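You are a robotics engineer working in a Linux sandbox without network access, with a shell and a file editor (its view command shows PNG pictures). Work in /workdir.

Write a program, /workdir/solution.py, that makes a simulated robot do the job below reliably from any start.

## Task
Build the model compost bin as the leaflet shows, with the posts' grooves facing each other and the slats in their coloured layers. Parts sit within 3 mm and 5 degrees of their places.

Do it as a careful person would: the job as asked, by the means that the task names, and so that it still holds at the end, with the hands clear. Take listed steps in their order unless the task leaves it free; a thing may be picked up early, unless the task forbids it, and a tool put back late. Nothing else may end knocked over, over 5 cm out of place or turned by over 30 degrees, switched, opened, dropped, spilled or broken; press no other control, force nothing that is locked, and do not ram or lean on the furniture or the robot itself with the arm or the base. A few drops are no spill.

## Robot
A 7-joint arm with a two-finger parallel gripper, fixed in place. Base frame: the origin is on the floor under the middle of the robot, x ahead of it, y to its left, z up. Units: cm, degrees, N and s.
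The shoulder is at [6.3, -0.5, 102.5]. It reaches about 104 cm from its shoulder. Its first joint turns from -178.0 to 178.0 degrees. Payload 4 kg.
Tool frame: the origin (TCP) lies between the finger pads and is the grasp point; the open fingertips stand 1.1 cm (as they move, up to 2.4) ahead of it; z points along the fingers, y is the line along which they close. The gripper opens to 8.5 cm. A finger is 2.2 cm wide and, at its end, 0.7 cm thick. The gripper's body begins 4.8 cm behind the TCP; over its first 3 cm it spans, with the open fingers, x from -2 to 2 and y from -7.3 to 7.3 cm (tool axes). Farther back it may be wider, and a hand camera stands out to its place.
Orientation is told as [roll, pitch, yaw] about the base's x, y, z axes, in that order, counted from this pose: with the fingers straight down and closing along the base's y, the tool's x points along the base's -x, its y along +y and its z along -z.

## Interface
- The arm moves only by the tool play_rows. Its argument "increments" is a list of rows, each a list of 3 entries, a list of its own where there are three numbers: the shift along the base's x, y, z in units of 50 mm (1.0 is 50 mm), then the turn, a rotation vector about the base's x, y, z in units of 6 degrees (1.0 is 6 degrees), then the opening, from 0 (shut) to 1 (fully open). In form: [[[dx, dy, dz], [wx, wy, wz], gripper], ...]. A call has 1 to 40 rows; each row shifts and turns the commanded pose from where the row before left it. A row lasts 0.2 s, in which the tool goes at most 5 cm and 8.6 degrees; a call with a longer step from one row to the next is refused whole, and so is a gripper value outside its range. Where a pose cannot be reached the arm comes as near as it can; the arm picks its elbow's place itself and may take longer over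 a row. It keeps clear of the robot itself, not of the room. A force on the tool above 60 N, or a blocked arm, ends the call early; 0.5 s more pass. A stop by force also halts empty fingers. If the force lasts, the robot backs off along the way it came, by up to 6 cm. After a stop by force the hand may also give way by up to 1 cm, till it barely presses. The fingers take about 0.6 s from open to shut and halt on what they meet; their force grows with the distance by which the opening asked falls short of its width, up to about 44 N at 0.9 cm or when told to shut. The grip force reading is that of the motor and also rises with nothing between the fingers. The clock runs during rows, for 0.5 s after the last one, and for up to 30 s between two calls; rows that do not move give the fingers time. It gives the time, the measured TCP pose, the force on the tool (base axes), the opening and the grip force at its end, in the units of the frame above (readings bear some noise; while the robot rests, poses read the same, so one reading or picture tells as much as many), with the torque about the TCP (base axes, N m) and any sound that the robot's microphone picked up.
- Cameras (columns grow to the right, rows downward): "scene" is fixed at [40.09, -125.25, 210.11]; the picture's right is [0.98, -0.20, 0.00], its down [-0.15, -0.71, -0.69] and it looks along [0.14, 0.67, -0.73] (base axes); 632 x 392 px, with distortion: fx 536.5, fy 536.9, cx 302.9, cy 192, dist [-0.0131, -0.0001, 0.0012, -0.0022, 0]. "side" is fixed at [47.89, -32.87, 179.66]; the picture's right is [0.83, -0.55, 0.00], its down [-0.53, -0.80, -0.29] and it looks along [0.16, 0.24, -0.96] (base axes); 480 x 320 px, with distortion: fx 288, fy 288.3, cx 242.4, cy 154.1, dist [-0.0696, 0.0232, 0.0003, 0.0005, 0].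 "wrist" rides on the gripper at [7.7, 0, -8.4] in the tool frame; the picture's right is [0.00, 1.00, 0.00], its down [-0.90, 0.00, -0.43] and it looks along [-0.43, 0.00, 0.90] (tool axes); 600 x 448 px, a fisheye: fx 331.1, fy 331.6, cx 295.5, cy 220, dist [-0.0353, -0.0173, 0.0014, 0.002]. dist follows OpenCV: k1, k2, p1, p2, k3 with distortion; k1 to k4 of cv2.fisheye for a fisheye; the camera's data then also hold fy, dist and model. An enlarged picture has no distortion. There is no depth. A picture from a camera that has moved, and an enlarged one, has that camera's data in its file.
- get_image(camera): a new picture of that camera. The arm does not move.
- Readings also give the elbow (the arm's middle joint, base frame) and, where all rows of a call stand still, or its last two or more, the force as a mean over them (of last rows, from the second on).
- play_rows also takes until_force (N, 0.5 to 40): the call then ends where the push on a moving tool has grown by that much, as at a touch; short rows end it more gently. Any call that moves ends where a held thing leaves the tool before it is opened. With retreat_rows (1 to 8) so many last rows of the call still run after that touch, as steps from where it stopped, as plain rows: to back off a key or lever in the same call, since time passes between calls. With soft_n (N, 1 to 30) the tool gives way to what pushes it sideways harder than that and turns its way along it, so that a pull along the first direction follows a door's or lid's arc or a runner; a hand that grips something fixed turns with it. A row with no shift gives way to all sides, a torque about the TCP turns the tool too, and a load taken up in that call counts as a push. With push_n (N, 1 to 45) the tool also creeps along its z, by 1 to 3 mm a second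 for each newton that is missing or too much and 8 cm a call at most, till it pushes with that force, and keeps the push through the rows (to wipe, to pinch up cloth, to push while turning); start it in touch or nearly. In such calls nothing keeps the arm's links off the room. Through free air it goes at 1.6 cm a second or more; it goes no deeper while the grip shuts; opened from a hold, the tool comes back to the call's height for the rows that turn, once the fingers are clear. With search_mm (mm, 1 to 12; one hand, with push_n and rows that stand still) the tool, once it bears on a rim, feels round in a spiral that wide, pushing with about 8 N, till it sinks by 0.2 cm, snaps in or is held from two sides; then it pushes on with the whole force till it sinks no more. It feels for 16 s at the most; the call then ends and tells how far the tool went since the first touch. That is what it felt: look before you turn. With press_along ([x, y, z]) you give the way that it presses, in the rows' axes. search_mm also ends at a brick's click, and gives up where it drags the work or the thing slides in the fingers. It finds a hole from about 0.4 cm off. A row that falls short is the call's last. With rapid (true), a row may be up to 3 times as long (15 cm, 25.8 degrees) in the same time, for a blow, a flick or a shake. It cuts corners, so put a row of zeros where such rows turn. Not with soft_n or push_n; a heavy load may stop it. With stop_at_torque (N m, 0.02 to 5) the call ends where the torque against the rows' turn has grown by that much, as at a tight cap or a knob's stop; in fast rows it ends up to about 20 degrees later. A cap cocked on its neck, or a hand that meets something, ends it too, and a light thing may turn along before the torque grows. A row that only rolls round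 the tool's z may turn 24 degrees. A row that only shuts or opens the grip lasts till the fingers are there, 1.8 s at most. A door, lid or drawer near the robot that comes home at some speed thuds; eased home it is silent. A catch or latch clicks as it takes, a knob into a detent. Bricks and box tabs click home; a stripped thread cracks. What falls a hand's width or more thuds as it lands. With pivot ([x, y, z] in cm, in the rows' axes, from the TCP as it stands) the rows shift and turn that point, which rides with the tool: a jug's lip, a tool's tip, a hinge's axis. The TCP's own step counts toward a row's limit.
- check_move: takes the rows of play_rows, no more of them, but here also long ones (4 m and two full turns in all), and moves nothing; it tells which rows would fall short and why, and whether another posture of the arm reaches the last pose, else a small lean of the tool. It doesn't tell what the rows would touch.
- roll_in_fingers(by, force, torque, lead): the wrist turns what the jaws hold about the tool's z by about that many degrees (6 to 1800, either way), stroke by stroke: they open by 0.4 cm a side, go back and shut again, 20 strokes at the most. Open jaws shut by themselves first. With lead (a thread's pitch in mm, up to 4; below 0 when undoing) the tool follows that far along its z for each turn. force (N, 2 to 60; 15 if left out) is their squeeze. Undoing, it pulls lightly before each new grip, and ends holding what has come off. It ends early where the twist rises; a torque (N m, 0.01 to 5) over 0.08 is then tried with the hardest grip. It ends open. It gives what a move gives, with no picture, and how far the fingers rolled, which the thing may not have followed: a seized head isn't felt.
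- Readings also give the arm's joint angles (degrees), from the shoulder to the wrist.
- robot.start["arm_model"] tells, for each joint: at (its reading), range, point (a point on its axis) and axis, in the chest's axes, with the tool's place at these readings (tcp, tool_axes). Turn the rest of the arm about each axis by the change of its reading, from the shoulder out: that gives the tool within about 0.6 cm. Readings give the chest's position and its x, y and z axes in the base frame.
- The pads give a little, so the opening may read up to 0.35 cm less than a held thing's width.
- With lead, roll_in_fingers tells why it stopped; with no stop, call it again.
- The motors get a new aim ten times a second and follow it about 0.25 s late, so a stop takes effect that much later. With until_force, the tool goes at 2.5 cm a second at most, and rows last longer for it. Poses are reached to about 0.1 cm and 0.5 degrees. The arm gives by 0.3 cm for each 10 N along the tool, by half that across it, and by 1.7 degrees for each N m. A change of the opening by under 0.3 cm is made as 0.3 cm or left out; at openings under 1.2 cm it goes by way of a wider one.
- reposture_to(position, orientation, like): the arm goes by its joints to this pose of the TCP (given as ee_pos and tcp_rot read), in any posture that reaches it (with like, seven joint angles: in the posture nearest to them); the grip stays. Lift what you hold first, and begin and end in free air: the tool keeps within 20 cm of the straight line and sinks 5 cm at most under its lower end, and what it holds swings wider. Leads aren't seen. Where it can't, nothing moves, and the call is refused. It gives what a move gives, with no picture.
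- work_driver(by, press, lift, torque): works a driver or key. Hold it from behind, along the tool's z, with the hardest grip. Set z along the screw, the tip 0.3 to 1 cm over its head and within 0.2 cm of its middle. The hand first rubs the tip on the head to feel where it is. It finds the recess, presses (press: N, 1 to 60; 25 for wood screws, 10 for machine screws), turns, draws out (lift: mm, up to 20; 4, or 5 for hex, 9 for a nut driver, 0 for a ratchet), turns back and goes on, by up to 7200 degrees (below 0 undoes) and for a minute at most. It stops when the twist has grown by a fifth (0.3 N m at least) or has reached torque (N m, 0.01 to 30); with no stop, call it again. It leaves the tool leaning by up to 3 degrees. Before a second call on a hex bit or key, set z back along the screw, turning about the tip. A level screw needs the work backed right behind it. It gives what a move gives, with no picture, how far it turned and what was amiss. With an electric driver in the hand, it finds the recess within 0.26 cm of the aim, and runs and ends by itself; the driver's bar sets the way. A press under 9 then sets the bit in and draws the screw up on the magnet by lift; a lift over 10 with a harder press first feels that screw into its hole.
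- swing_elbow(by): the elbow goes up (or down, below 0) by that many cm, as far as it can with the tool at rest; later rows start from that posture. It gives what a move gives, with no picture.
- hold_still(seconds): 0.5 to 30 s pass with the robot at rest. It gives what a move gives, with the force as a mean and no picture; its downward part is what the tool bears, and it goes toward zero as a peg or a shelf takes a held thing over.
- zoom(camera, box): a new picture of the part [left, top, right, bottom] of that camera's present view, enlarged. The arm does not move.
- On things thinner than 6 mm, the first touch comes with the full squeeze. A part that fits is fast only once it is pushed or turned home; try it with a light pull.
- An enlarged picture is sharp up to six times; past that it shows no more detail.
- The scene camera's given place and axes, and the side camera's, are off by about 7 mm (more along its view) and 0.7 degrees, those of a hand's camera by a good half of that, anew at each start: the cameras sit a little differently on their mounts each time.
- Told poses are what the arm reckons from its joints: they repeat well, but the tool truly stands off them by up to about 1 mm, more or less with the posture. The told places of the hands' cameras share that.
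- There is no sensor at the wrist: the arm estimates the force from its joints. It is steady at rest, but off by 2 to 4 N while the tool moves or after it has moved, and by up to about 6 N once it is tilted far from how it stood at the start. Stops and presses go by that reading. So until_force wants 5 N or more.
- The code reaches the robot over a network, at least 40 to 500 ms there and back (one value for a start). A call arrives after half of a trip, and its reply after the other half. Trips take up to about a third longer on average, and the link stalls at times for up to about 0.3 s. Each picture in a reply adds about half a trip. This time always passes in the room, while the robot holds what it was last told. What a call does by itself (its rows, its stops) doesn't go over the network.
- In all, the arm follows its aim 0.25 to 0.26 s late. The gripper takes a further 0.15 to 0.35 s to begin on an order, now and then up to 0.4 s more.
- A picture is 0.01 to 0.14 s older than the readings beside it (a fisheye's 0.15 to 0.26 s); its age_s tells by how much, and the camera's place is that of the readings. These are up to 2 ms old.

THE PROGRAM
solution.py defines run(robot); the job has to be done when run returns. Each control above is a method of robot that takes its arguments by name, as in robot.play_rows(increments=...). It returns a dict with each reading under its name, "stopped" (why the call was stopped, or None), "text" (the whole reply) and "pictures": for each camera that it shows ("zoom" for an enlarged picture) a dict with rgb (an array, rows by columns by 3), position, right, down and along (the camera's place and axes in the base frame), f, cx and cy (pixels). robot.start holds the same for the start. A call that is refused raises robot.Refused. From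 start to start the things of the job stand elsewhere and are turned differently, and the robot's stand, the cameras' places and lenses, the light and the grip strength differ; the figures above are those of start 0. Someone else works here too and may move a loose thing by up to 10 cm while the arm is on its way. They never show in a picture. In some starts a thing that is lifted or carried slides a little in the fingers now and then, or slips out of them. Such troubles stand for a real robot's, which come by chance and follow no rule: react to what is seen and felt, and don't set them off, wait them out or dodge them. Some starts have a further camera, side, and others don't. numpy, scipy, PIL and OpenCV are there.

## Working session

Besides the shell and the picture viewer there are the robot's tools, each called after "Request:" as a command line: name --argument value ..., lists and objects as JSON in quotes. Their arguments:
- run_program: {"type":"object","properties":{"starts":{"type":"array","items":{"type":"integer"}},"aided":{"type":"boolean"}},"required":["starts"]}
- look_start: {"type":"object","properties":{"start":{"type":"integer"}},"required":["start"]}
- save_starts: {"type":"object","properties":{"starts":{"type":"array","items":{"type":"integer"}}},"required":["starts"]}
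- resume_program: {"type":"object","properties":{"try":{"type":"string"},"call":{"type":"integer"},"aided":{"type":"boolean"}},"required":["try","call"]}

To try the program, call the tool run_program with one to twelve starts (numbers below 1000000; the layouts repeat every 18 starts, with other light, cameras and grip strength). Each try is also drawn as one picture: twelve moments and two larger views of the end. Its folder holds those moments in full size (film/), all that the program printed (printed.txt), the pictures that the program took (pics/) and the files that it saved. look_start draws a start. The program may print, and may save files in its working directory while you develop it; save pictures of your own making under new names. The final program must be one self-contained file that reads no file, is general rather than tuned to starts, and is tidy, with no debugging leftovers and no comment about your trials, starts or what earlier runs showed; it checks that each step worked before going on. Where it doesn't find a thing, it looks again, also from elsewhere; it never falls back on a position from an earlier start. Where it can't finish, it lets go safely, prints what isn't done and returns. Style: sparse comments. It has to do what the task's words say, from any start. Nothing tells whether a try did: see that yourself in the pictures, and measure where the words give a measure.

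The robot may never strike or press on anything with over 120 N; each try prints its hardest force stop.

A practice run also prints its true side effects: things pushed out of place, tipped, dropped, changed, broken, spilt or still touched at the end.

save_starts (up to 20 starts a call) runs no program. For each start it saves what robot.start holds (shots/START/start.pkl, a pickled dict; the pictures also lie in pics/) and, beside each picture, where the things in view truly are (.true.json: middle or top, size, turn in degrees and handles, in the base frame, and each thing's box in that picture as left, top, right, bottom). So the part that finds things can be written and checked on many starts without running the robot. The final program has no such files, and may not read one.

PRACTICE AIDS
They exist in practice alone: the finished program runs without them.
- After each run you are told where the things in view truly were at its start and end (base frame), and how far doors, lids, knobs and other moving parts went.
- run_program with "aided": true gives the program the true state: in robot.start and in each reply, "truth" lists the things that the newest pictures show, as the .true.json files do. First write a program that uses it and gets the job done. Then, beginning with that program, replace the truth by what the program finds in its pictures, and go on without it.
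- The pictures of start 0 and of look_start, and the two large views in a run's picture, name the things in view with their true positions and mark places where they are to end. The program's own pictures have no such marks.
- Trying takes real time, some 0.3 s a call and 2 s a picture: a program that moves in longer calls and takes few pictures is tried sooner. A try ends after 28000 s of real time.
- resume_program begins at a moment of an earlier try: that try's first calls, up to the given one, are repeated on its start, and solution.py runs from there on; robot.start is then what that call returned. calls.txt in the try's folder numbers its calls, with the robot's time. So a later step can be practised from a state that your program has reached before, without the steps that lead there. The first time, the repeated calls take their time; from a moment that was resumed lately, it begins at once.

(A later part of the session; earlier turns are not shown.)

Request:
run_program --starts '[100,108,109,110,111,112,113,114,115,116,117,119]'

```text
start 100: the program ran to its end; ended at 1435 s after 661 calls; force stops 0; side effects: none; picture: runs/034_start100/film.png
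truly, at the start (base frame, cm): compost bin base middle [57.2, -15.8, 75.1], turned -92.0 degrees; brown slat middle [62.3, 5.2, 76.0], turned -92.0 degrees; brown slat middle [67.3, 5.0, 76.0], turned -92.0 degrees; brown slat middle [42.3, 5.8, 76.0], turned -92.0 degrees; brown slat middle [47.3, 5.6, 76.0], turned -92.0 degrees; green slat middle [47.7, 21.3, 76.0], turned -92.0 degrees; green slat middle [52.7, 21.2, 76.0], turned -92.0 degrees; green slat middle [57.7, 21.0, 76.0], turned -92.0 degrees; green slat middle [57.3, 5.3, 76.0], turned -92.0 degrees; yellow slat middle [42.7, 21.5, 76.0], turned -92.0 degrees; yellow slat middle [67.7, 20.7, 76.0], turned -92.0 degrees; yellow slat middle [52.3, 5.5, 76.0], turned -92.0 degrees; yellow slat middle [62.7, 20.9, 76.0], turned -92.0 degrees; grooved post middle [44.3, -32.9, 79.9], turned -2.0 degrees; grooved post middle [44.1, -39.7, 79.9], turned -92.0 degrees; grooved post middle [43.9, -46.5, 79.9], turned 178.0 degrees
truly, at the end (base frame, cm): compost bin base middle [57.2, -15.8, 75.1], turned -92.0 degrees; brown slat middle [50.3, -15.6, 77.8], turned -92.0 degrees; brown slat middle [64.3, -16.1, 77.8], turned 88.0 degrees; brown slat middle [57.0, -22.8, 77.8], turned 178.0 degrees; brown slat middle [57.4, -8.9, 77.8], turned 178.0 degrees; green slat middle [57.5, -8.9, 81.0], turned -2.0 degrees; green slat middle [57.0, -22.8, 81.0], turned -2.0 degrees; green slat middle [64.2, -16.0, 81.0], turned -92.0 degrees; green slat middle [50.3, -15.6, 81.0], turned 88.0 degrees; yellow slat middle [57.5, -8.9, 84.2], turned -2.0 degrees; yellow slat middle [57.0, -22.8, 84.2], turned 178.0 degrees; yellow slat middle [64.2, -16.1, 84.2], turned -92.0 degrees; yellow slat middle [50.2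, -15.6, 84.2], turned 88.0 degrees; grooved post middle [64.5, -9.1, 80.3], turned 178.0 degrees; grooved post middle [50.5, -8.6, 80.3], turned -92.0 degrees; grooved post middle [64.0, -23.1, 80.3], turned 88.0 degrees
built 19 real 1558 s waiting 1052 sim 1434.9 pics 136

start 108: the program ran to its end; ended at 1283 s after 569 calls; force stops 0; side effects: none; picture: runs/034_start108/film.png
truly, at the start (base frame, cm): compost bin base middle [64.1, -9.5, 75.1], turned -94.0 degrees; brown slat middle [73.5, 11.0, 76.0], turned -90.0 degrees; brown slat middle [78.5, 11.0, 76.0], turned -90.0 degrees; brown slat middle [53.5, 11.0, 76.0], turned -90.0 degrees; brown slat middle [58.5, 11.0, 76.0], turned -90.0 degrees; green slat middle [58.5, 26.7, 76.0], turned -90.0 degrees; green slat middle [63.5, 26.7, 76.0], turned -90.0 degrees; green slat middle [68.5, 26.7, 76.0], turned -90.0 degrees; green slat middle [68.5, 11.0, 76.0], turned -90.0 degrees; yellow slat middle [53.5, 26.7, 76.0], turned -90.0 degrees; yellow slat middle [78.5, 26.7, 76.0], turned -90.0 degrees; yellow slat middle [63.5, 11.0, 76.0], turned -90.0 degrees; yellow slat middle [73.5, 26.7, 76.0], turned -90.0 degrees; grooved post middle [53.0, -26.0, 79.9], turned -3.0 degrees; grooved post middle [52.7, -32.8, 79.9], turned -93.0 degrees; grooved post middle [52.3, -39.6, 79.9], turned 177.0 degrees
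truly, at the end (base frame, cm): compost bin base middle [64.1, -9.5, 75.1], turned -94.0 degrees; brown slat middle [63.7, -16.4, 77.8], turned 176.0 degrees; brown slat middle [57.1, -9.1, 77.8], turned -93.0 degrees; brown slat middle [64.5, -2.5, 77.8], turned 177.0 degrees; brown slat middle [71.1, -9.9, 77.8], turned 87.0 degrees; green slat middle [64.5, -2.5, 81.0], turned -4.0 degrees; green slat middle [71.1, -9.9, 81.0], turned -94.0 degrees; green slat middle [57.1, -9.1, 81.0], turned -94.0 degrees; green slat middle [63.6, -16.4, 81.0], turned 176.0 degrees; yellow slat middle [64.5, -2.5, 84.2], turned -4.0 degrees; yellow slat middle [57.1, -9.0, 84.2], turned -94.0 degrees; yellow slat middle [71.1, -9.9, 84.2], turned -94.0 degrees; yellow slat middle [63.6, -16.4, 84.2], turned 176.0 degrees; grooved post middle [70.7, -16.9, 80.3], turned 86.0 degrees; grooved post middle [57.5, -2.1, 80.3], turned -94.0 degrees; grooved post middle [71.5, -2.9, 80.3], turned 177.0 degrees
built 19 real 1394 s waiting 976 sim 1282.7 pics 119

start 109: the program ran to its end; ended at 1605 s after 762 calls; force stops 0; side effects: none; picture: runs/034_start109/film.png
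truly, at the start (base frame, cm): compost bin base middle [63.2, -10.7, 75.1], turned -90.0 degrees; brown slat middle [68.5, 11.0, 76.0], turned -90.0 degrees; brown slat middle [73.5, 11.0, 76.0], turned -90.0 degrees; brown slat middle [48.5, 11.0, 76.0], turned -90.0 degrees; brown slat middle [53.5, 11.0, 76.0], turned -90.0 degrees; green slat middle [53.5, 26.7, 76.0], turned -90.0 degrees; green slat middle [58.5, 26.7, 76.0], turned -90.0 degrees; green slat middle [63.5, 26.7, 76.0], turned -90.0 degrees; green slat middle [63.5, 11.0, 76.0], turned -90.0 degrees; yellow slat middle [48.5, 26.7, 76.0], turned -90.0 degrees; yellow slat middle [73.5, 26.7, 76.0], turned -90.0 degrees; yellow slat middle [58.5, 11.0, 76.0], turned -90.0 degrees; yellow slat middle [68.5, 26.7, 76.0], turned -90.0 degrees; grooved post middle [48.8, -26.4, 79.9], turned -6.0 degrees; grooved post middle [48.1, -33.2, 79.9], turned -96.0 degrees; grooved post middle [47.3, -39.9, 79.9], turned 174.0 degrees
truly, at the end (base frame, cm): compost bin base middle [63.2, -10.7, 75.1], turned -90.0 degrees; brown slat middle [56.3, -10.8, 77.8], turned 90.0 degrees; brown slat middle [63.3, -17.7, 77.8], turned -180.0 degrees; brown slat middle [63.2, -3.7, 77.8], turned 1.0 degrees; brown slat middle [70.3, -10.7, 77.8], turned 90.0 degrees; green slat middle [63.3, -3.7, 81.0], turned 1.0 degrees; green slat middle [56.3, -10.8, 81.0], turned 90.0 degrees; green slat middle [63.3, -17.8, 81.0], turned -180.0 degrees; green slat middle [70.3, -10.7, 81.0], turned 90.0 degrees; yellow slat middle [63.3, -17.8, 84.2], turned 0.0 degrees; yellow slat middle [56.3, -10.8, 84.2], turned 90.0 degrees; yellow slat middle [63.2, -3.7, 84.2], turned -179.0 degrees; yellow slat middle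 [70.3, -10.7, 84.2], turned 90.0 degrees; grooved post middle [70.3, -17.7, 80.4], turned 91.0 degrees; grooved post middle [56.3, -17.8, 80.3], turned -1.0 degrees; grooved post middle [70.2, -3.6, 80.4], turned -180.0 degrees
trouble: a part slipped out of the fingers
trouble: the yellow slat is not where it was
trouble: a part slipped out of the fingers
built 19 real 1629 s waiting 1184 sim 1605.2 pics 163

start 110: the program ran to its end; ended at 1129 s after 464 calls; force stops 0; side effects: none; picture: runs/034_start110/film.png
truly, at the start (base frame, cm): compost bin base middle [58.7, -4.3, 75.1], turned -89.0 degrees; brown slat middle [68.5, 16.0, 76.0], turned -90.0 degrees; brown slat middle [73.5, 16.0, 76.0], turned -90.0 degrees; brown slat middle [48.5, 16.0, 76.0], turned -90.0 degrees; brown slat middle [53.5, 16.0, 76.0], turned -90.0 degrees; green slat middle [53.5, 31.7, 76.0], turned -90.0 degrees; green slat middle [58.5, 31.7, 76.0], turned -90.0 degrees; green slat middle [63.5, 31.7, 76.0], turned -90.0 degrees; green slat middle [63.5, 16.0, 76.0], turned -90.0 degrees; yellow slat middle [48.5, 31.7, 76.0], turned -90.0 degrees; yellow slat middle [73.5, 31.7, 76.0], turned -90.0 degrees; yellow slat middle [58.5, 16.0, 76.0], turned -90.0 degrees; yellow slat middle [68.5, 31.7, 76.0], turned -90.0 degrees; grooved post middle [45.7, -22.7, 79.9], turned 0.0 degrees; grooved post middle [45.7, -29.5, 79.9], turned -90.0 degrees; grooved post middle [45.7, -36.3, 79.9], turned 180.0 degrees
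truly, at the end (base frame, cm): compost bin base middle [58.7, -4.3, 75.1], turned -89.0 degrees; brown slat middle [79.5, -10.0, 74.3], turned -90.0 degrees; brown slat middle [65.8, -4.3, 77.8], turned -90.0 degrees; brown slat middle [58.8, -11.3, 77.8], turned 0.0 degrees; brown slat middle [51.7, -4.4, 77.8], turned 91.0 degrees; green slat middle [53.5, 31.7, 76.0], turned -90.0 degrees; green slat middle [58.5, 31.7, 76.0], turned -90.0 degrees; green slat middle [63.5, 31.7, 76.0], turned -90.0 degrees; green slat middle [63.5, 16.0, 76.0], turned -90.0 degrees; yellow slat middle [48.5, 31.7, 76.0], turned -90.0 degrees; yellow slat middle [73.5, 31.7, 76.0], turned -90.0 degrees; yellow slat middle [58.5, 16.0, 76.0], turned -90.0 degrees; yellow slat middle [68.5, 31.7, 76.0], turned -90.0 degrees; grooved post middle [51.8, -11.4, 80.3], turned 1.0 degrees; grooved post middle [65.7, 2.7, 80.3], turned -179.0 degrees; grooved post middle [51.7, 2.6, 80.3], turned -90.0 degrees
trouble: a part slipped out of the fingers
trouble: the brown slat is not where it was
trouble: the brown slat has shifted too far in the fingers
trouble: the hand cannot get at the brown slat
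trouble: the hand cannot get at the brown slat
trouble: the hand cannot get at the brown slat
trouble: the hand cannot get at the brown slat
trouble: the hand cannot get at the brown slat
trouble: the hand cannot get at the brown slat
built 8 real 1285 s waiting 729 sim 1128.5 pics 112
Not done (the hand cannot get at the brown slat): brown slat, green slat, green slat, green slat, green slat, yellow slat, yellow slat, yellow slat, yellow slat, lid, thermometer

start 111: the program ran to its end; ended at 1646 s after 710 calls; force stops 0; side effects: none; picture: runs/034_start111/film.png
truly, at the start (base frame, cm): compost bin base middle [56.6, -9.7, 75.1], turned 90.0 degrees; brown slat middle [68.5, 10.9, 76.0], turned -90.0 degrees; brown slat middle [73.5, 10.9, 76.0], turned -90.0 degrees; brown slat middle [48.5, 10.9, 76.0], turned -90.0 degrees; brown slat middle [53.5, 10.9, 76.0], turned -90.0 degrees; green slat middle [53.5, 26.6, 76.0], turned -90.0 degrees; green slat middle [58.5, 26.6, 76.0], turned -90.0 degrees; green slat middle [63.5, 26.6, 76.0], turned -90.0 degrees; green slat middle [63.5, 10.9, 76.0], turned -90.0 degrees; yellow slat middle [48.5, 26.6, 76.0], turned -90.0 degrees; yellow slat middle [73.5, 26.6, 76.0], turned -90.0 degrees; yellow slat middle [58.5, 10.9, 76.0], turned -90.0 degrees; yellow slat middle [68.5, 26.6, 76.0], turned -90.0 degrees; grooved post middle [48.4, -27.2, 79.9], turned -4.0 degrees; grooved post middle [48.0, -34.0, 79.9], turned -94.0 degrees; grooved post middle [47.5, -40.8, 79.9], turned 176.0 degrees
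truly, at the end (base frame, cm): compost bin base middle [56.6, -9.7, 75.1], turned 90.0 degrees; brown slat middle [49.6, -9.7, 77.8], turned -90.0 degrees; brown slat middle [63.6, -9.6, 77.8], turned 90.0 degrees; brown slat middle [56.7, -16.6, 77.8], turned 1.0 degrees; brown slat middle [56.5, -2.7, 77.8], turned -180.0 degrees; green slat middle [56.7, -16.7, 81.0], turned 1.0 degrees; green slat middle [63.6, -9.6, 81.0], turned 90.0 degrees; green slat middle [49.6, -9.7, 81.0], turned 90.0 degrees; green slat middle [56.6, -2.7, 81.0], turned -180.0 degrees; yellow slat middle [49.5, -9.6, 84.2], turned -90.0 degrees; yellow slat middle [63.6, -9.6, 84.2], turned -90.0 degrees; yellow slat middle [56.5, -2.7, 84.2], turned 0.0 degrees; yellow slat middle [56.7, -16.6, 84.2], turned -179.0 degrees; grooved post middle [63.6, -2.6, 80.3], turned -180.0 degrees; grooved post middle [49.5, -2.7, 80.3], turned -90.0 degrees; grooved post middle [63.7, -16.6, 80.3], turned 91.0 degrees
trouble: a part slipped out of the fingers
built 19 real 1612 s waiting 1187 sim 1646.1 pics 143

start 112: the program ran to its end; ended at 1347 s after 671 calls; force stops 0; side effects: none; picture: runs/034_start112/film.png
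truly, at the start (base frame, cm): compost bin base middle [53.7, -14.7, 75.1], turned -93.0 degrees; brown slat middle [63.5, 6.0, 76.0], turned -90.0 degrees; brown slat middle [68.5, 6.0, 76.0], turned -90.0 degrees; brown slat middle [43.5, 6.0, 76.0], turned -90.0 degrees; brown slat middle [48.5, 6.0, 76.0], turned -90.0 degrees; green slat middle [48.5, 21.7, 76.0], turned -90.0 degrees; green slat middle [53.5, 21.7, 76.0], turned -90.0 degrees; green slat middle [58.5, 21.7, 76.0], turned -90.0 degrees; green slat middle [58.5, 6.0, 76.0], turned -90.0 degrees; yellow slat middle [43.5, 21.7, 76.0], turned -90.0 degrees; yellow slat middle [68.5, 21.7, 76.0], turned -90.0 degrees; yellow slat middle [53.5, 6.0, 76.0], turned -90.0 degrees; yellow slat middle [63.5, 21.7, 76.0], turned -90.0 degrees; grooved post middle [41.9, -31.9, 79.9], turned -2.0 degrees; grooved post middle [41.6, -38.7, 79.9], turned -92.0 degrees; grooved post middle [41.4, -45.5, 79.9], turned 178.0 degrees
truly, at the end (base frame, cm): compost bin base middle [53.7, -14.7, 75.1], turned -93.0 degrees; brown slat middle [60.7, -15.1, 77.8], turned 87.0 degrees; brown slat middle [46.7, -14.4, 77.8], turned 87.0 degrees; brown slat middle [54.1, -7.8, 77.8], turned -3.0 degrees; brown slat middle [53.3, -21.7, 77.8], turned -3.0 degrees; green slat middle [54.1, -7.8, 81.0], turned -3.0 degrees; green slat middle [53.3, -21.7, 81.0], turned 177.0 degrees; green slat middle [46.6, -14.4, 81.0], turned -93.0 degrees; green slat middle [60.7, -15.1, 81.0], turned 87.0 degrees; yellow slat middle [53.2, -21.7, 84.2], turned 177.0 degrees; yellow slat middle [60.7, -15.1, 84.2], turned -93.0 degrees; yellow slat middle [46.7, -14.4, 84.2], turned -93.0 degrees; yellow slat middle [54.0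, -7.7, 84.2], turned 177.0 degrees; grooved post middle [60.3, -22.1, 80.3], turned 87.0 degrees; grooved post middle [47.0, -7.4, 80.3], turned -93.0 degrees; grooved post middle [46.3, -21.3, 80.3], turned -3.0 degrees
trouble: a part slipped out of the fingers
built 19 real 1491 s waiting 1017 sim 1347.1 pics 141

start 113: the program ran to its end; ended at 1588 s after 744 calls; force stops 0; side effects: none; picture: runs/034_start113/film.png
truly, at the start (base frame, cm): compost bin base middle [57.1, 0.0, 75.1], turned -89.0 degrees; brown slat middle [63.5, 21.0, 76.0], turned -90.0 degrees; brown slat middle [68.5, 21.0, 76.0], turned -90.0 degrees; brown slat middle [43.5, 21.0, 76.0], turned -90.0 degrees; brown slat middle [48.5, 21.0, 76.0], turned -90.0 degrees; green slat middle [48.5, 36.7, 76.0], turned -90.0 degrees; green slat middle [53.5, 36.7, 76.0], turned -90.0 degrees; green slat middle [58.5, 36.7, 76.0], turned -90.0 degrees; green slat middle [58.5, 21.0, 76.0], turned -90.0 degrees; yellow slat middle [43.5, 36.7, 76.0], turned -90.0 degrees; yellow slat middle [68.5, 36.7, 76.0], turned -90.0 degrees; yellow slat middle [53.5, 21.0, 76.0], turned -90.0 degrees; yellow slat middle [63.5, 36.7, 76.0], turned -90.0 degrees; grooved post middle [41.9, -16.3, 79.9], turned -3.0 degrees; grooved post middle [41.5, -23.1, 79.9], turned -93.0 degrees; grooved post middle [41.1, -29.9, 79.9], turned 177.0 degrees
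truly, at the end (base frame, cm): compost bin base middle [57.1, 0.0, 75.1], turned -89.0 degrees; brown slat middle [50.1, -0.1, 77.8], turned -89.0 degrees; brown slat middle [64.1, 0.1, 77.8], turned 91.0 degrees; brown slat middle [57.1, 7.0, 77.8], turned -179.0 degrees; brown slat middle [57.3, -7.0, 77.8], turned -180.0 degrees; green slat middle [57.3, -6.9, 81.0], turned -179.0 degrees; green slat middle [64.1, 0.2, 81.0], turned -89.0 degrees; green slat middle [50.2, -0.1, 81.0], turned 91.0 degrees; green slat middle [57.1, 7.0, 81.0], turned 1.0 degrees; yellow slat middle [50.1, 0.0, 84.2], turned 91.0 degrees; yellow slat middle [57.3, -6.9, 84.2], turned -179.0 degrees; yellow slat middle [64.1, 0.2, 84.2], turned -89.0 degrees; yellow slat middle [57.1, 7.0, 84.2], turned 1.0 degrees; grooved post middle [50.0, 6.9, 80.3], turned -90.0 degrees; grooved post middle [64.2, -6.9, 80.3], turned 91.0 degrees; grooved post middle [50.2, -7.1, 80.3], turned 1.0 degrees
trouble: a part slipped out of the fingers
trouble: no clear way for the arm
built 19 real 1638 s waiting 1121 sim 1587.6 pics 158

start 114: the program ran to its end; ended at 1286 s after 608 calls; force stops 0; side effects: none; picture: runs/034_start114/film.png
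truly, at the start (base frame, cm): compost bin base middle [49.1, -5.3, 75.1], turned -175.0 degrees; brown slat middle [63.5, 16.0, 76.0], turned -90.0 degrees; brown slat middle [68.5, 16.0, 76.0], turned -90.0 degrees; brown slat middle [43.5, 16.0, 76.0], turned -90.0 degrees; brown slat middle [48.5, 16.0, 76.0], turned -90.0 degrees; green slat middle [48.5, 31.7, 76.0], turned -90.0 degrees; green slat middle [53.5, 31.7, 76.0], turned -90.0 degrees; green slat middle [58.5, 31.7, 76.0], turned -90.0 degrees; green slat middle [58.5, 16.0, 76.0], turned -90.0 degrees; yellow slat middle [43.5, 31.7, 76.0], turned -90.0 degrees; yellow slat middle [68.5, 31.7, 76.0], turned -90.0 degrees; yellow slat middle [53.5, 16.0, 76.0], turned -90.0 degrees; yellow slat middle [63.5, 31.7, 76.0], turned -90.0 degrees; grooved post middle [44.2, -22.0, 79.9], turned 1.0 degrees; grooved post middle [44.3, -28.8, 79.9], turned -89.0 degrees; grooved post middle [44.4, -35.6, 79.9], turned -179.0 degrees
truly, at the end (base frame, cm): compost bin base middle [49.1, -5.3, 75.1], turned -175.0 degrees; brown slat middle [56.1, -4.7, 77.8], turned 96.0 degrees; brown slat middle [42.2, -6.0, 77.8], turned 96.0 degrees; brown slat middle [48.5, 1.6, 77.8], turned 5.0 degrees; brown slat middle [49.8, -12.2, 77.8], turned -175.0 degrees; green slat middle [49.8, -12.2, 81.0], turned 5.0 degrees; green slat middle [56.1, -4.6, 81.0], turned 95.0 degrees; green slat middle [42.2, -6.0, 81.0], turned -84.0 degrees; green slat middle [48.5, 1.7, 81.0], turned 5.0 degrees; yellow slat middle [48.4, 1.6, 84.2], turned 5.0 degrees; yellow slat middle [49.8, -12.3, 84.2], turned 5.0 degrees; yellow slat middle [42.1, -6.0, 84.2], turned -84.0 degrees; yellow slat middle [56.1, -4.6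, 84.2], turned -85.0 degrees; grooved post middle [41.5, 1.0, 80.3], turned -85.0 degrees; grooved post middle [55.5, 2.3, 80.3], turned -175.0 degrees; grooved post middle [42.8, -12.9, 80.3], turned 6.0 degrees
built 19 real 1420 s waiting 964 sim 1285.8 pics 124

start 115: the program ran to its end; ended at 2669 s after 1439 calls; force stops 0; side effects: compost slat brown4 on the floor; picture: runs/034_start115/film.png
truly, at the start (base frame, cm): compost bin base middle [52.3, -9.0, 75.1], turned -175.0 degrees; brown slat middle [58.5, 11.0, 76.0], turned -90.0 degrees; brown slat middle [63.5, 11.0, 76.0], turned -90.0 degrees; brown slat middle [38.5, 11.0, 76.0], turned -90.0 degrees; brown slat middle [43.5, 11.0, 76.0], turned -90.0 degrees; green slat middle [43.5, 26.7, 76.0], turned -90.0 degrees; green slat middle [48.5, 26.7, 76.0], turned -90.0 degrees; green slat middle [53.5, 26.7, 76.0], turned -90.0 degrees; green slat middle [53.5, 11.0, 76.0], turned -90.0 degrees; yellow slat middle [38.5, 26.7, 76.0], turned -90.0 degrees; yellow slat middle [63.5, 26.7, 76.0], turned -90.0 degrees; yellow slat middle [48.5, 11.0, 76.0], turned -90.0 degrees; yellow slat middle [58.5, 26.7, 76.0], turned -90.0 degrees; grooved post middle [38.7, -25.9, 79.9], turned -8.0 degrees; grooved post middle [37.7, -32.6, 79.9], turned -98.0 degrees; grooved post middle [36.8, -39.3, 79.9], turned 172.0 degrees
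truly, at the end (base frame, cm): compost bin base middle [52.3, -9.0, 75.1], turned -175.0 degrees; brown slat middle [59.3, -8.4, 77.8], turned -85.0 degrees; brown slat middle [45.4, -9.7, 77.8], turned 95.0 degrees; brown slat middle [53.0, -16.1, 77.8], turned -174.0 degrees; brown slat middle [19.2, 3.4, 0.3], turned -33.0 degrees; green slat middle [43.2, 26.7, 76.0], turned -90.0 degrees; green slat middle [48.2, 26.7, 76.0], turned -90.0 degrees; green slat middle [53.2, 26.6, 76.0], turned -90.0 degrees; green slat middle [53.1, 11.0, 76.0], turned -90.0 degrees; yellow slat middle [38.2, 26.7, 76.0], turned -90.0 degrees; yellow slat middle [63.2, 26.6, 76.0], turned -90.0 degrees; yellow slat middle [48.1, 11.0, 76.0], turned -90.0 degrees; yellow slat middle [58.2, 26.6, 76.0], turned -90.0 degrees; grooved post middle [44.7, -2.7, 80.3], turned -85.0 degrees; grooved post middle [59.9, -15.4, 80.3], turned 96.0 degrees; grooved post middle [46.0, -16.7, 80.3], turned 5.0 degrees
trouble: a part slipped out of the fingers
trouble: no brown slat is in view
trouble: no brown slat is in view
trouble: no brown slat is in view
trouble: no brown slat is in view
trouble: no brown slat is in view
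trouble: no brown slat is in view
built 8 real 2224 s waiting 1610 sim 2668.9 pics 415
Not done (no brown slat is in view): brown slat, green slat, green slat, green slat, green slat, yellow slat, yellow slat, yellow slat, yellow slat, lid, thermometer

start 116: the program ran to its end; ended at 1499 s after 642 calls; force stops 0; side effects: none; picture: runs/034_start116/film.png
truly, at the start (base frame, cm): compost bin base middle [51.7, 0.2, 75.1], turned 9.0 degrees; brown slat middle [62.9, 20.6, 76.0], turned -90.0 degrees; brown slat middle [67.9, 20.6, 76.0], turned -90.0 degrees; brown slat middle [42.9, 20.8, 76.0], turned -90.0 degrees; brown slat middle [47.9, 20.7, 76.0], turned -90.0 degrees; green slat middle [48.0, 36.4, 76.0], turned -90.0 degrees; green slat middle [53.0, 36.4, 76.0], turned -90.0 degrees; green slat middle [58.0, 36.3, 76.0], turned -90.0 degrees; green slat middle [57.9, 20.6, 76.0], turned -90.0 degrees; yellow slat middle [43.0, 36.5, 76.0], turned -90.0 degrees; yellow slat middle [68.0, 36.3, 76.0], turned -90.0 degrees; yellow slat middle [52.9, 20.7, 76.0], turned -90.0 degrees; yellow slat middle [63.0, 36.3, 76.0], turned -90.0 degrees; grooved post middle [42.9, -17.0, 79.9], turned -2.0 degrees; grooved post middle [42.7, -23.8, 79.9], turned -92.0 degrees; grooved post middle [42.4, -30.6, 79.9], turned 178.0 degrees
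truly, at the end (base frame, cm): compost bin base middle [51.7, 0.2, 75.1], turned 9.0 degrees; brown slat middle [58.6, 1.3, 77.8], turned -81.0 degrees; brown slat middle [44.8, -1.0, 77.8], turned 99.0 degrees; brown slat middle [50.6, 7.1, 77.8], turned -171.0 degrees; brown slat middle [52.8, -6.6, 77.8], turned -171.0 degrees; green slat middle [50.5, 7.1, 81.0], turned 9.0 degrees; green slat middle [58.6, 1.3, 81.0], turned 99.0 degrees; green slat middle [44.8, -0.9, 81.0], turned 99.0 degrees; green slat middle [52.8, -6.7, 81.0], turned -171.0 degrees; yellow slat middle [44.8, -1.0, 84.2], turned -81.0 degrees; yellow slat middle [52.8, -6.7, 84.2], turned -170.0 degrees; yellow slat middle [50.5, 7.1, 84.2], turned 9.0 degrees; yellow slat middle [58.6, 1.4, 84.2], turned 99.0 degrees; grooved post middle [57.5, 8.2, 80.3], turned -171.0 degrees; grooved post middle [59.7, -5.5, 80.3], turned 99.0 degrees; grooved post middle [43.7, 6.0, 80.3], turned -81.0 degrees
built 19 real 1599 s waiting 1070 sim 1498.7 pics 135

start 117: the program ran to its end; ended at 1577 s after 664 calls; force stops 0; side effects: none; picture: runs/034_start117/film.png
truly, at the start (base frame, cm): compost bin base middle [55.2, -9.7, 75.1], turned -97.0 degrees; brown slat middle [63.5, 11.0, 76.0], turned -90.0 degrees; brown slat middle [68.5, 11.0, 76.0], turned -90.0 degrees; brown slat middle [43.5, 11.0, 76.0], turned -90.0 degrees; brown slat middle [48.5, 11.0, 76.0], turned -90.0 degrees; green slat middle [48.5, 26.7, 76.0], turned -90.0 degrees; green slat middle [53.5, 26.7, 76.0], turned -90.0 degrees; green slat middle [58.5, 26.7, 76.0], turned -90.0 degrees; green slat middle [58.5, 11.0, 76.0], turned -90.0 degrees; yellow slat middle [43.5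, 26.7, 76.0], turned -90.0 degrees; yellow slat middle [68.5, 26.7, 76.0], turned -90.0 degrees; yellow slat middle [53.5, 11.0, 76.0], turned -90.0 degrees; yellow slat middle [63.5, 26.7, 76.0], turned -90.0 degrees; grooved post middle [43.0, -26.6, 79.9], turned -2.0 degrees; grooved post middle [42.8, -33.4, 79.9], turned -92.0 degrees; grooved post middle [42.6, -40.2, 79.9], turned 178.0 degrees
truly, at the end (base frame, cm): compost bin base middle [55.2, -9.7, 75.1], turned -97.0 degrees; brown slat middle [48.2, -8.9, 77.8], turned -97.0 degrees; brown slat middle [62.1, -10.5, 77.8], turned -97.0 degrees; brown slat middle [54.4, -16.6, 77.8], turned 174.0 degrees; brown slat middle [56.0, -2.7, 77.8], turned 173.0 degrees; green slat middle [56.0, -2.8, 81.0], turned 173.0 degrees; green slat middle [62.2, -10.5, 81.0], turned 83.0 degrees; green slat middle [48.2, -8.9, 81.0], turned -96.0 degrees; green slat middle [54.4, -16.6, 81.0], turned 173.0 degrees; yellow slat middle [62.1, -10.4, 84.2], turned 83.0 degrees; yellow slat middle [55.9, -2.8, 84.2], turned -7.0 degrees; yellow slat middle [54.4, -16.6, 84.2], turned -7.0 degrees; yellow slat middle [48.2, -8.8, 84.2], turned 84.0 degrees; grooved post middle [61.3, -17.4, 80.3], turned 83.0 degrees; grooved post middle [49.0, -1.9, 80.3], turned -96.0 degrees; grooved post middle [63.0, -3.5, 80.3], turned 173.0 degrees
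built 19 real 1648 s waiting 1124 sim 1576.4 pics 138

start 119: the program ran to its end; ended at 1485 s after 634 calls; force stops 0; side effects: none; picture: runs/034_start119/film.png
truly, at the start (base frame, cm): compost bin base middle [60.8, -4.2, 75.1], turned -90.0 degrees; brown slat middle [67.9, 15.3, 76.0], turned -92.0 degrees; brown slat middle [72.9, 15.1, 76.0], turned -92.0 degrees; brown slat middle [47.9, 15.9, 76.0], turned -92.0 degrees; brown slat middle [52.9, 15.7, 76.0], turned -92.0 degrees; green slat middle [53.4, 31.4, 76.0], turned -92.0 degrees; green slat middle [58.4, 31.3, 76.0], turned -92.0 degrees; green slat middle [63.4, 31.1, 76.0], turned -92.0 degrees; green slat middle [62.9, 15.4, 76.0], turned -92.0 degrees; yellow slat middle [48.4, 31.6, 76.0], turned -92.0 degrees; yellow slat middle [73.4, 30.8, 76.0], turned -92.0 degrees; yellow slat middle [57.9, 15.6, 76.0], turned -92.0 degrees; yellow slat middle [68.4, 31.0, 76.0], turned -92.0 degrees; grooved post middle [48.2, -23.4, 79.9], turned 3.0 degrees; grooved post middle [48.5, -30.2, 79.9], turned -87.0 degrees; grooved post middle [48.8, -37.0, 79.9], turned -177.0 degrees
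truly, at the end (base frame, cm): compost bin base middle [60.8, -4.2, 75.1], turned -90.0 degrees; brown slat middle [67.9, -4.1, 77.8], turned 90.0 degrees; brown slat middle [53.8, -4.1, 77.8], turned -90.0 degrees; brown slat middle [60.9, 2.8, 77.8], turned 180.0 degrees; brown slat middle [60.9, -11.2, 77.8], turned 180.0 degrees; green slat middle [60.8, 2.8, 81.0], turned 0.0 degrees; green slat middle [67.9, -4.2, 81.0], turned -90.0 degrees; green slat middle [53.8, -4.2, 81.0], turned 90.0 degrees; green slat middle [60.9, -11.2, 81.0], turned 0.0 degrees; yellow slat middle [60.8, -11.2, 84.2], turned 0.0 degrees; yellow slat middle [67.9, -4.2, 84.2], turned 90.0 degrees; yellow slat middle [53.8, -4.1, 84.2], turned -90.0 degrees; yellow slat middle [60.8, 2.8, 84.2], turned 180.0 degrees; grooved post middle [53.8, 2.8, 80.3], turned -90.0 degrees; grooved post middle [67.9, -11.2, 80.3], turned 90.0 degrees; grooved post middle [67.8, 2.8, 80.3], turned -180.0 degrees
built 19 real 1565 s waiting 1070 sim 1485.2 pics 137
```

```bash
cd /workdir; n=$(grep -n "TROUBLE" runs/034_start110/log.txt | head -1 | cut -d: -f1); tail -n +$((n-12)) runs/034_start110/log.txt | grep -v "colour" | cut -c1-210 | head -90
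```

```text
  [034] refit brown slat share 0.69 shot 53 [68.57 16.   74.4 ] 90.2 moved [-0.05 -0.06 -0.02  0.04 -0.01  0.18]
  [035] refit brown slat share 0.72 shot 53 [68.57 16.   74.4 ] 90.2 moved [-0.05 -0.06 -0.02  0.04 -0.01  0.17]
  closed 0.59 39.2 [1.2 0.1 2.6] [ 0.05 -0.02 -0.01 -0.04 -0.   -0.27]
   carry 20 heights 2.9 4.7 19.7
   !! t 520.4 stopped in row 15: the held thing left the tool; the commanded pose is now the measured one ['stopped in row 15: the held thing left the tool; the commanded pose is now the measured one']
TROUBLE Trouble('a part slipped out of the fingers') t 520.4 call 225 [70.24 -5.21 89.43]
   lump brown slat [70.23 -3.84 75.6 ] shots 53 57 (array([73.02, -2.55, 76.57]), array([ 0.01,  1.  , -0.03]))
  [036] examine brown slat share 0.84 shot 57 [71.98 -2.44 74.27] 89.9 moved [-0.03 -0.02  0.44 -0.03  3.99  0.  ]
   keep brown slat 0.84 gap -0.03 [73.58 -2.44 74.27] [ 0.  1. -0.] [-1.  0.  0.] 
== rest z90 [ 53.02 -29.02] brown slat [73.58 -2.44 74.27] z90 cost 43.6 leans 0 0 w 3.2 [ 0.   -2.18  1.6 ] t 551.0 real 750 call 240
  [037] refit brown slat share 0.00 shot 58 [75.13 -2.44 74.27] 89.6 moved [-0.05 -0.    0.   -0.    0.   -0.33]
  [038] refit brown slat share 0.00 shot 58 [75.1  -2.44 74.27] 89.7 moved [-0.08  0.01  0.   -0.    0.   -0.21]
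  [039] refit brown slat share 0.00 shot 59 [75.21 -2.44 74.27] 89.4 moved [ 0.02 -0.    0.   -0.    0.   -0.53]
  [040] refit brown slat share 0.01 shot 59 [73.72 -1.05 74.27] 79.4 moved [ -1.47   1.39   0.     0.     0.   -10.48]
TROUBLE Trouble('the brown slat is not where it was') t 578.4 call 246 [77.11  1.47 84.45]
   lump brown slat [73.58 -2.44 75.6 ] shots 59 63 (array([78.59, -8.71, 77.09]), array([-0.01,  1.  ,  0.05]))
   lump brown slat [78.59 -8.71 75.6 ] shots 63 67 (array([79.19, -9.93, 76.81]), array([ 0.  , -1.  , -0.02]))
  [041] examine brown slat share 0.91 shot 67 [ 81.24 -10.05  74.26] -90.1 moved [   3.16    0.01    0.43   -0.34 -175.95    0.17]
   keep brown slat 0.91 gap -0.05 [ 79.64 -10.05  74.27] [-0. -1.  0.] [-1.  0.  0.] 
== ('slat', 3, 0) brown slat [53.64 16.01 75.98] z0 cost 1.0 leans 15 15 w 0.6 [ 1.37 -0.    4.07] t 629.0 real 819 call 272
   elbow [49.4, 39.7, 39.6, 77.3, -10.2, 74.5, -102.9]
  [042] refit brown slat share 0.69 shot 68 [53.59 15.99 74.36] 89.9 moved [-0.05 -0.02 -0.02 -0.06 -0.01 -0.09]
  [043] refit brown slat share 0.69 shot 68 [53.59 15.99 74.36] 90.0 moved [-0.05 -0.02 -0.02 -0.06 -0.01 -0.07]
  closed 0.59 39.7 [ 0.1 -0.5  0.8] [ 0.06 -0.07 -0.01  0.26 -0.08  0.09]
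   carry 48 heights 2.0 4.2 19.7
   off [ 0.03 -0.17 -0.11] [-0.1  -0.1  -0.25] [-38.4, 43.4, -41.2, 67.0, 12.3, 79.3, 93.3]
   elbow [-38.1, 43.4, -41.3, 67.0, 12.3, 79.5, 93.5]
  [044] refit post share 1.00 shot 69 [51.84  2.46 74.63] -89.4 moved [ 0.05 -0.11 -0.13 -0.46 -0.31 -0.27]
  [045] refit post share 0.99 shot 70 [ 51.97 -11.52  74.66] 1.1 moved [ 0.06 -0.02 -0.07  0.17 -0.38 -0.03]
     tight 0.73 loose 0.93 [-0.14  0.02  0.39  0.02  1.34 -0.06]
  [046] grip brown slat share 0.93 shot 71 [58.9  -8.27 93.34] -89.2 moved [-0.14  0.02  0.39  0.02  1.34 -0.06]
   !! t 696.4 stopped in row 8: the force on the tool changed by as much as was asked; the commanded pose now lies on the row's line, as far along as the tool got []
   squared [0.06 0.06 0.38] [0.8 0.8 0.6]
  [047] grip brown slat share 0.89 shot 72 [51.07 -4.33 87.74] -89.2 moved [ 0.13 -0.   -0.01  0.11  0.01 -0.42]
   settled 0 0.037
    h 9.15 [-0.03  0.05 -0.05 -0.19  0.1  -0.14] [-0.3  1.8  0.6] [-0.25, -0.05, 0.21]
    h 7.55 [-0.06  0.03 -0.06 -0.09  0.1  -0.14] [-0.6  0.8  0.1] [-0.15, -0.09, -0.04]
    h 5.95 [-0.04  0.07 -0.14 -0.09  0.1  -0.14] [-0.3 -1.1 -0.1] [-0.06, -0.09, 0.02]
    h 4.35 [-0.02  0.07 -0.08 -0.09  0.1  -0.14] [ 1.1 -0.5  0.4] [-0.2, 0.25, -0.01]
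    h 2.75 [-0.    0.05 -0.16 -0.09  0.1  -0.14] [ 1.1 -1.   0.8] [-0.14, 0.06, 0.09]
    h 1.15 [-0.06  0.03 -0.16 -0.09  0.1  -0.14] [ 0.8 -0.7  0.5] [-0.03, 0.02, 0.2]
    h -0.25 [ 0.01  0.03  0.12 -0.09  0.1  -0.04] [0.1 0.3 7.2] [0.03, 0.23, 0.23]
  lowered to -0.04 (0, 0)
   off [-0.09  0.04 -0.15] [-0.49 -0.   -0.07] [-24.0, 31.0, -11.9, 92.1, -8.2, 61.0, 108.1]
  [048] refit brown slat share 1.00 shot 73 [51.83 -4.5  76.15] -89.6 moved [-0.01 -0.    0.03 -0.07 -0.   -0.  ]
  adopted ('slat', 3, 0) 0.04 [-0.01 -0.    0.03 -0.07 -0.   -0.  ]
== ('slat', 2, 0) brown slat [48.64 16.   75.98] z0 cost 1.5 leans -15 -15 w 0.6 [ 1.37 -0.    4.07] t 726.6 real 909 call 307
  [049] refit brown slat share 0.83 shot 74 [48.64 16.09 74.39] 90.2 moved [-0.    0.1   0.01  0.01 -0.01  0.2 ]
  [050] refit brown slat share 0.80 shot 75 [48.6  16.1  74.41] 90.1 moved [-0.04  0.01  0.03 -0.05 -0.01 -0.09]
  closed 0.59 39.0 [-0.2  1.5  0.4] [ 0.03 -0.03  0.06  0.19  0.3  -0.38]
   carry 14 heights 2.9 5.2 22.7
  [051] refit post share 0.96 shot 76 [65.74  2.6  74.62] -179.9 moved [-0.01 -0.09  0.04  0.09  0.03 -0.24]
  [052] refit post share 0.98 shot 77 [51.66  2.49 74.61] -89.8 moved [-0.18  0.03 -0.02  0.35  0.19 -0.39]
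     tight 0.50 loose 0.80 [ 0.32  0.02  0.59  0.04 -4.38 -0.49]
  [053] grip brown slat share 0.80 shot 78 [58.76  6.09 96.13] 1.3 moved [ 0.32  0.02  0.59  0.04 -4.38 -0.49]
TROUBLE Trouble('the brown slat has shifted too far in the fingers') t 765.6 call 321 [ 60.13   6.12 100.84]
     tight 0.74 loose 0.79 [-0.16 -0.02  0.3   0.05  5.55 -0.01]
  [054] grip brown slat share 0.74 shot 79 [58.73  6.12 99.87] 1.3 moved [-0.02 -0.02  0.03  0.13  0.01 -0.01]
== rest z0 [68.62 16.06] brown slat [48.64 16.09 75.99] z0 cost 9.6 leans -15 -11 w 0.6 [1.05 0.01 4.82] t 772.4 real 951 call 324
   carry 11 heights 5.2 5.5 25.4
  [055] refit slot share 1.00 shot 80 [68.55 15.95 75.21] 90.1 moved [-0.07 -0.12  0.   -0.    0.    0.07]
     tight 0.91 loose 0.91 [ 0.03 -0.01 -0.17  0.03  0.35 -0.03]
  [056] grip brown slat share 0.91 shot 81 [65.16 15.97 80.25] -90.0 moved [ 0.01 -0.01 -0.1   0.08 -0.02 -0.03]
   settled 4 0.059
    h -0.25 [ 0.16 -0.17  0.61 -0.01 -0.26 -0.08] [-1.6 -0.7 12.2] [-0.31, 0.12, 0.05]
  lowered to 0.43 (0, 0)
   off [ 0.06 -0.12 -0.15] [ 0.18  0.04 -0.12] [16.5, 28.8, 3.8, 106.7, -6.6, 19.6, 6.3]
   lump brown slat [68.55 15.95 76.72] shots 81 85 (array([68.69, 16.02, 76.38]), array([ 0., -1., -0.]))
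  [057] examine brown slat share 0.74 shot 85 [68.7  16.09 74.34] 89.8 moved [ 0.08  0.02  0.2   0.08 -2.3  -0.13]
   keep brown slat 0.74 gap -0.46 [68.67 16.09 75.94] [0. 1. 0.] [-0.02 -0.    1.  ] 
== ('slat', 0, 0) brown slat [68.67 16.09 75.94] z1 cost 1.5 leans -15 -15 w 0.6 [ 1.37 -0.    4.07] t 832.5 real 1044 call 351
  [058] refit brown slat share 0.64 shot 86 [68.68 16.11 74.34] 90.2 moved [-0.03  0.02  0.    0.01  0.    0.41]
  [059] refit brown slat share 0.64 shot 86 [68.68 16.11 74.34] 90.2 moved [-0.03  0.02  0.    0.01  0.    0.41]
  [060] refit brown slat share 0.74 shot 87 [68.67 16.13 74.37] 89.9 moved [-0.01  0.02  0.03 -0.08  0.   -0.37]
  closed 0.59 39.9 [-0.1 -1.5  1.3] [-0.05  0.02  0.09  0.1   0.07  0.09]
   carry 42 heights 1.8 3.4 22.7
  [061] refit post share 0.95 shot 88 [ 51.8  -11.53  74.61] 1.2 moved [-0.17 -0.01 -0.05 -0.32  0.24  0.11]
  [062] refit post share 1.00 shot 89 [ 65.84 -11.4   74.58] 91.5 moved [-0.03  0.03 -0.03 -0.01  0.02  0.54]
     tight 0.62 loose 0.74 [ 0.16  0.    0.4   0.01 -1.6   0.05]
  [063] grip brown slat share 0.74 shot 90 [ 58.86 -14.97  96.29] 0.8 moved [ 0.16  0.    0.4   0.01 -1.6   0.05]
   !! t 886.2 stopped in row 8: the force on the tool changed by as much as was asked; the commanded pose now lies on the row's line, as far along as the tool got []
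   squared [0.11 0.05 0.48] [0.  0.8 1.4]
  [064] grip brown slat share 0.78 shot 91 [ 58.6  -12.17  87.85] 0.3 moved [-0.21  0.01  0.02 -0.29 -0.08  0.07]
   settled 1 0.056
    h 9.15 [-0.12 -0.   -0.01 -0.01 -0.12  0.03] [-0.6 -0.1  1.2] [-0.18, -0.01, 0.06]
    h 7.55 [-0.09 -0.03 -0.05 -0.01 -0.12  0.03] [-0.8  0.4  1. ] [-0.24, -0.01, 0.16]
    h 5.95 [-0.15 -0.06 -0.03 -0.01 -0.12  0.03] [ 0.3 -0.5 -0.4] [-0.16, -0.04, -0.14]
    h 4.35 [-0.1  -0.   -0.03 -0.01 -0.12  0.03] [-0.3  0.9 -0.1] [-0.38, 0.06, -0.01]
    h 2.75 [-0.15 -0.01 -0.07 -0.01 -0.02  0.03] [0.6 0.9 0.6] [-0.36, 0.03, 0.02]
    h 1.15 [-0.11 -0.01 -0.13 -0.01 -0.02  0.03] [0.1 2.2 0.5] [-0.46, -0.06, 0.18]
```

```bash
cd /workdir && n=$(grep -n "TROUBLE" runs/034_start115/log.txt | head -1 | cut -d: -f1); tail -n +$((n-12)) runs/034_start115/log.txt | grep -v "colour" | cut -c1-210 | head -24; grep -h "swung\|grip thermo" runs/034_*/log.txt | cut -c1-140
```

```text
  [040] refit brown slat share 0.66 shot 59 [43.54 11.13 74.43] 90.1 moved [ 0.01  0.04  0.05 -0.21 -0.01  0.06]
  [041] refit brown slat share 0.83 shot 59 [43.5  11.13 74.43] 90.4 moved [-0.02  0.03  0.05 -0.2   0.01  0.41]
  closed 0.61 37.2 [-0.5  0.9  1. ] [ 0.   -0.03  0.08 -0.15 -0.3   0.17]
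   carry 32 heights 3.0 7.5 16.8
   !! t 630.7 stopped in row 11: the held thing left the tool; the commanded pose is now the measured one ['stopped in row 11: the held thing left the tool; the commanded pose is now the measured one']
TROUBLE Trouble('a part slipped out of the fingers') t 630.7 call 283 [38.98 -2.1  86.39]
   lump brown slat [38.76 -3.44 75.6 ] shots 59 62 (array([40.55,  2.08, 77.07]), array([-0.26, -0.94, -0.22]))
   lump brown slat [40.55  2.08 75.6 ] shots 62 65 (array([40.54,  2.64, 76.71]), array([-0.25, -0.94, -0.24]))
  [042] examine brown slat share 0.80 shot 65 [41.77  2.12 75.19] 76.4 moved [ 0.02 -0.09  0.3  -0.19 -3.53 -0.53]
   keep brown slat 0.80 gap -0.08 [40.22  2.48 75.31] [0.23 0.96 0.15] [-0.97  0.22  0.07] 
== rest z90 [ 42.07 -32.39] brown slat [40.22  2.48 75.31] z86 cost 35.4 leans 7 15 w 3.2 [ 0.6  -2.38  1.6 ] t 667.4 real 897 call 304
  [043] refit brown slat share 1.00 shot 66 [41.71  2.08 75.22] 76.4 moved [-0.06 -0.05  0.03  0.01  0.01  0.  ]
  closed 3.2 38.9 [ 1.1  1.2 -1. ] [ 0.03  0.02 -0.26 -0.01 -0.03  0.19]
   carry 21 heights 3.1 8.8 8.9
     tight 0.88 loose 0.88 [ 0.01  0.03  0.05 -2.29 -0.34 -0.33]
  [044] grip brown slat share 0.88 shot 67 [ 42.05 -32.39  78.35] 59.8 moved [ 0.01  0.03  0.04 -2.58 -0.11 -0.4 ]
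    h -0.25 [ 0.08 -0.03  0.36  0.07  0.51 -0.21] [-0.1 -0.3  8.1] [0.21, 0.39, -0.02]
  lowered to 0.15 (0, 0)
   lump brown slat [ 40.69 -31.59  76.79] shots 67 70 (array([ 40.91, -31.64,  76.88]), array([-0.5 , -0.87,  0.01]))
  [045] examine brown slat share 1.00 shot 70 [ 39.51 -30.81  75.49] 60.4 moved [-0.01  0.02  0.18 -0.56 -0.95 -0.08]
   keep brown slat 1.00 gap -0.03 [ 40.9  -31.6   75.48] [ 0.49  0.87 -0.  ] [-0.87  0.49  0.  ] 
== rest z90 [43.55  9.42] brown slat [ 40.9  -31.6   75.48] z90 cost 23.1 leans 60 -30 w 3.2 [-2.02 -1.97  1.6 ] t 733.6 real 982 call 330
   elbow [-83.8, 58.4, -29.4, 68.7, -24.4, 92.1, 126.5]
  [046] refit brown slat share 0.89 shot 71 [ 42.32 -32.31  75.51] 60.4 moved [ 0.04  0.08  0.02 -0.01  0.02  0.01]
  [006] grip thermometer share 0.91 shot 28 [ 48.62 -43.61  79.91] -169.5 moved [-0.09  0.    0.07 -0.02 -0.63  0.56]
  [116] grip thermometer share 0.78 shot 133 [ 53.4  -14.33  98.82] 73.0 moved [-0.26 -0.03  0.06 -0.27 -0.1   0.21]
  [117] swung share 0.84 shot 134 [ 57.17 -15.74  94.17] 73.2 moved [-0.    0.02 -0.01  0.1  -0.04 -0.47]
  [118] swung share 0.82 shot 135 [ 57.19 -15.74  92.54] 73.1 moved [-0.01  0.01  0.01  0.23  0.   -0.43]
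  [097] grip thermometer share 0.87 shot 116 [ 67.83 -10.48  98.7 ] 57.0 moved [ 0.02 -0.    0.22  0.14 -0.31  0.2 ]
  [098] swung share 0.94 shot 117 [64.04 -9.47 94.19] 56.3 moved [-0.03  0.01 -0.04 -0.39  0.07 -0.33]
  [099] swung share 0.91 shot 118 [64.   -9.46 92.55] 56.4 moved [-0.    0.02 -0.06  0.   -0.22  0.73]
  [129] grip thermometer share 0.56 shot 156 [59.47 -9.1  98.2 ] 75.4 moved [-0.4  -0.02  0.63 -1.   -7.12  0.02]
  [130] swung share 0.88 shot 157 [ 63.05 -11.06  94.51] 74.9 moved [-0.26 -0.01 -0.34 -2.03 20.72  0.65]
  [131] grip thermometer share 0.84 shot 158 [ 63.04 -11.03 100.25] 76.0 moved [-0.29 -0.03 -0.29 -2.32 20.48 -0.41]
  [133] grip thermometer share 0.79 shot 160 [59.31 -9.84 98.51] 75.5 moved [-0.02 -0.   -0.03 -0.22  0.27 -0.15]
  [134] swung share 0.83 shot 161 [ 63.19 -10.95  94.16] 75.2 moved [ 0.02 -0.01 -0.06 -0.18  0.2   0.43]
  [135] swung share 0.86 shot 162 [ 63.17 -10.95  92.57] 75.9 moved [ 0.01 -0.   -0.07 -0.49  0.17 -0.15]
  [114] grip thermometer share 0.74 shot 140 [52.67 -8.41 98.45] 74.3 moved [-0.25 -0.03  0.28 -0.95  1.43 -0.02]
  [115] swung share 0.79 shot 141 [56.69 -9.61 94.17] 75.3 moved [ 0.03 -0.01 -0.02  0.03 -0.13 -0.27]
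  [116] swung share 0.89 shot 142 [56.7  -9.81 92.74] 74.9 moved [ 0.22  0.02 -0.16 -0.56 -3.98 -0.38]
  [112] grip thermometer share 0.80 shot 131 [ 54.41 -48.06  79.8 ] -149.8 moved [-0.47  0.    0.28  0.1   0.02  0.36]
  [117] grip thermometer share 0.88 shot 138 [ 54.76 -18.58  98.67] 12.5 moved [-0.21 -0.    0.16 -0.21  0.04 -0.06]
  [118] swung share 0.90 shot 139 [ 53.71 -14.71  94.22] 12.5 moved [ 0.04  0.   -0.05  0.1  -0.13 -0.03]
  [119] swung share 0.90 shot 140 [ 53.71 -14.76  92.62] 12.4 moved [ 0.06 -0.   -0.09 -0.33 -0.23  0.23]
  [125] grip thermometer share 0.93 shot 155 [60.03  2.75 98.78] -43.4 moved [-0.1   0.04  0.03  0.26 -0.13 -1.05]
  [126] swung share 0.86 shot 156 [57.17 -0.09 94.15] -44.3 moved [-0.01 -0.02  0.01  0.01 -0.06  0.31]
  [127] swung share 0.94 shot 157 [57.2  -0.05 92.53] -43.5 moved [-0.02  0.01  0.06 -0.62 -0.12 -0.1 ]
  [108] grip thermometer share 0.81 shot 121 [45.26 -4.43 98.84] -84.6 moved [-0.1  -0.05  0.02  0.16 -1.05  0.1 ]
  [109] swung share 1.00 shot 122 [49.13 -5.04 94.44] -84.9 moved [ 0.07  0.01 -0.08 -0.6  -0.4  -1.42]
  [110] swung share 0.97 shot 123 [49.14 -5.04 92.85] -84.8 moved [ 0.06  0.   -0.08 -0.46 -0.29 -1.25]
  [107] grip thermometer share 0.87 shot 125 [ 54.79 -39.34  79.91] -153.3 moved [-0.03  0.02  0.05 -1.03 -1.    0.53]
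  [113] grip thermometer share 0.88 shot 132 [49.19  3.53 98.69] 39.8 moved [-0.09  0.06  0.05 -0.19  0.06 -0.46]
  [114] swung share 0.94 shot 133 [51.68  0.33 94.25] 39.4 moved [-0.01 -0.   -0.01  0.29  0.04  0.02]
  [115] swung share 0.94 shot 134 [51.71  0.35 92.57] 39.1 moved [-0.03 -0.02  0.    0.38  0.04  0.35]
  [116] grip thermometer share 0.82 shot 128 [ 55.64 -45.36  79.71] 57.1 moved [-0.    0.01  0.22 -0.32  0.14 -0.07]
  [121] grip thermometer share 0.88 shot 135 [ 51.32 -11.11  98.59] 113.1 moved [-0.2   0.02  0.16  0.07  1.36  0.39]
  [122] swung share 0.97 shot 136 [55.12 -9.74 94.12] 113.8 moved [ 0.    0.02 -0.01 -0.56 -0.03 -0.05]
  [123] swung share 1.00 shot 137 [55.16 -9.77 92.52] 113.6 moved [ 0.03  0.   -0.06 -0.54  0.5   0.21]
  [108] grip thermometer share 0.87 shot 127 [ 61.93 -39.89  80.31] -32.9 moved [-0.04  0.   -0.05 -0.22 -0.13  0.12]
  [113] grip thermometer share 0.92 shot 134 [56.73 -4.29 98.8 ] -90.2 moved [ 0.01  0.01  0.07 -0.06  0.11  0.03]
  [114] swung share 0.97 shot 135 [60.76 -4.16 94.17] -90.2 moved [ 0.04  0.01  0.02  0.17 -0.16  0.56]
  [115] swung share 0.94 shot 136 [60.81 -4.16 92.59] -90.0 moved [ 0.01 -0.02 -0.01  0.32 -0.22  0.48]
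```

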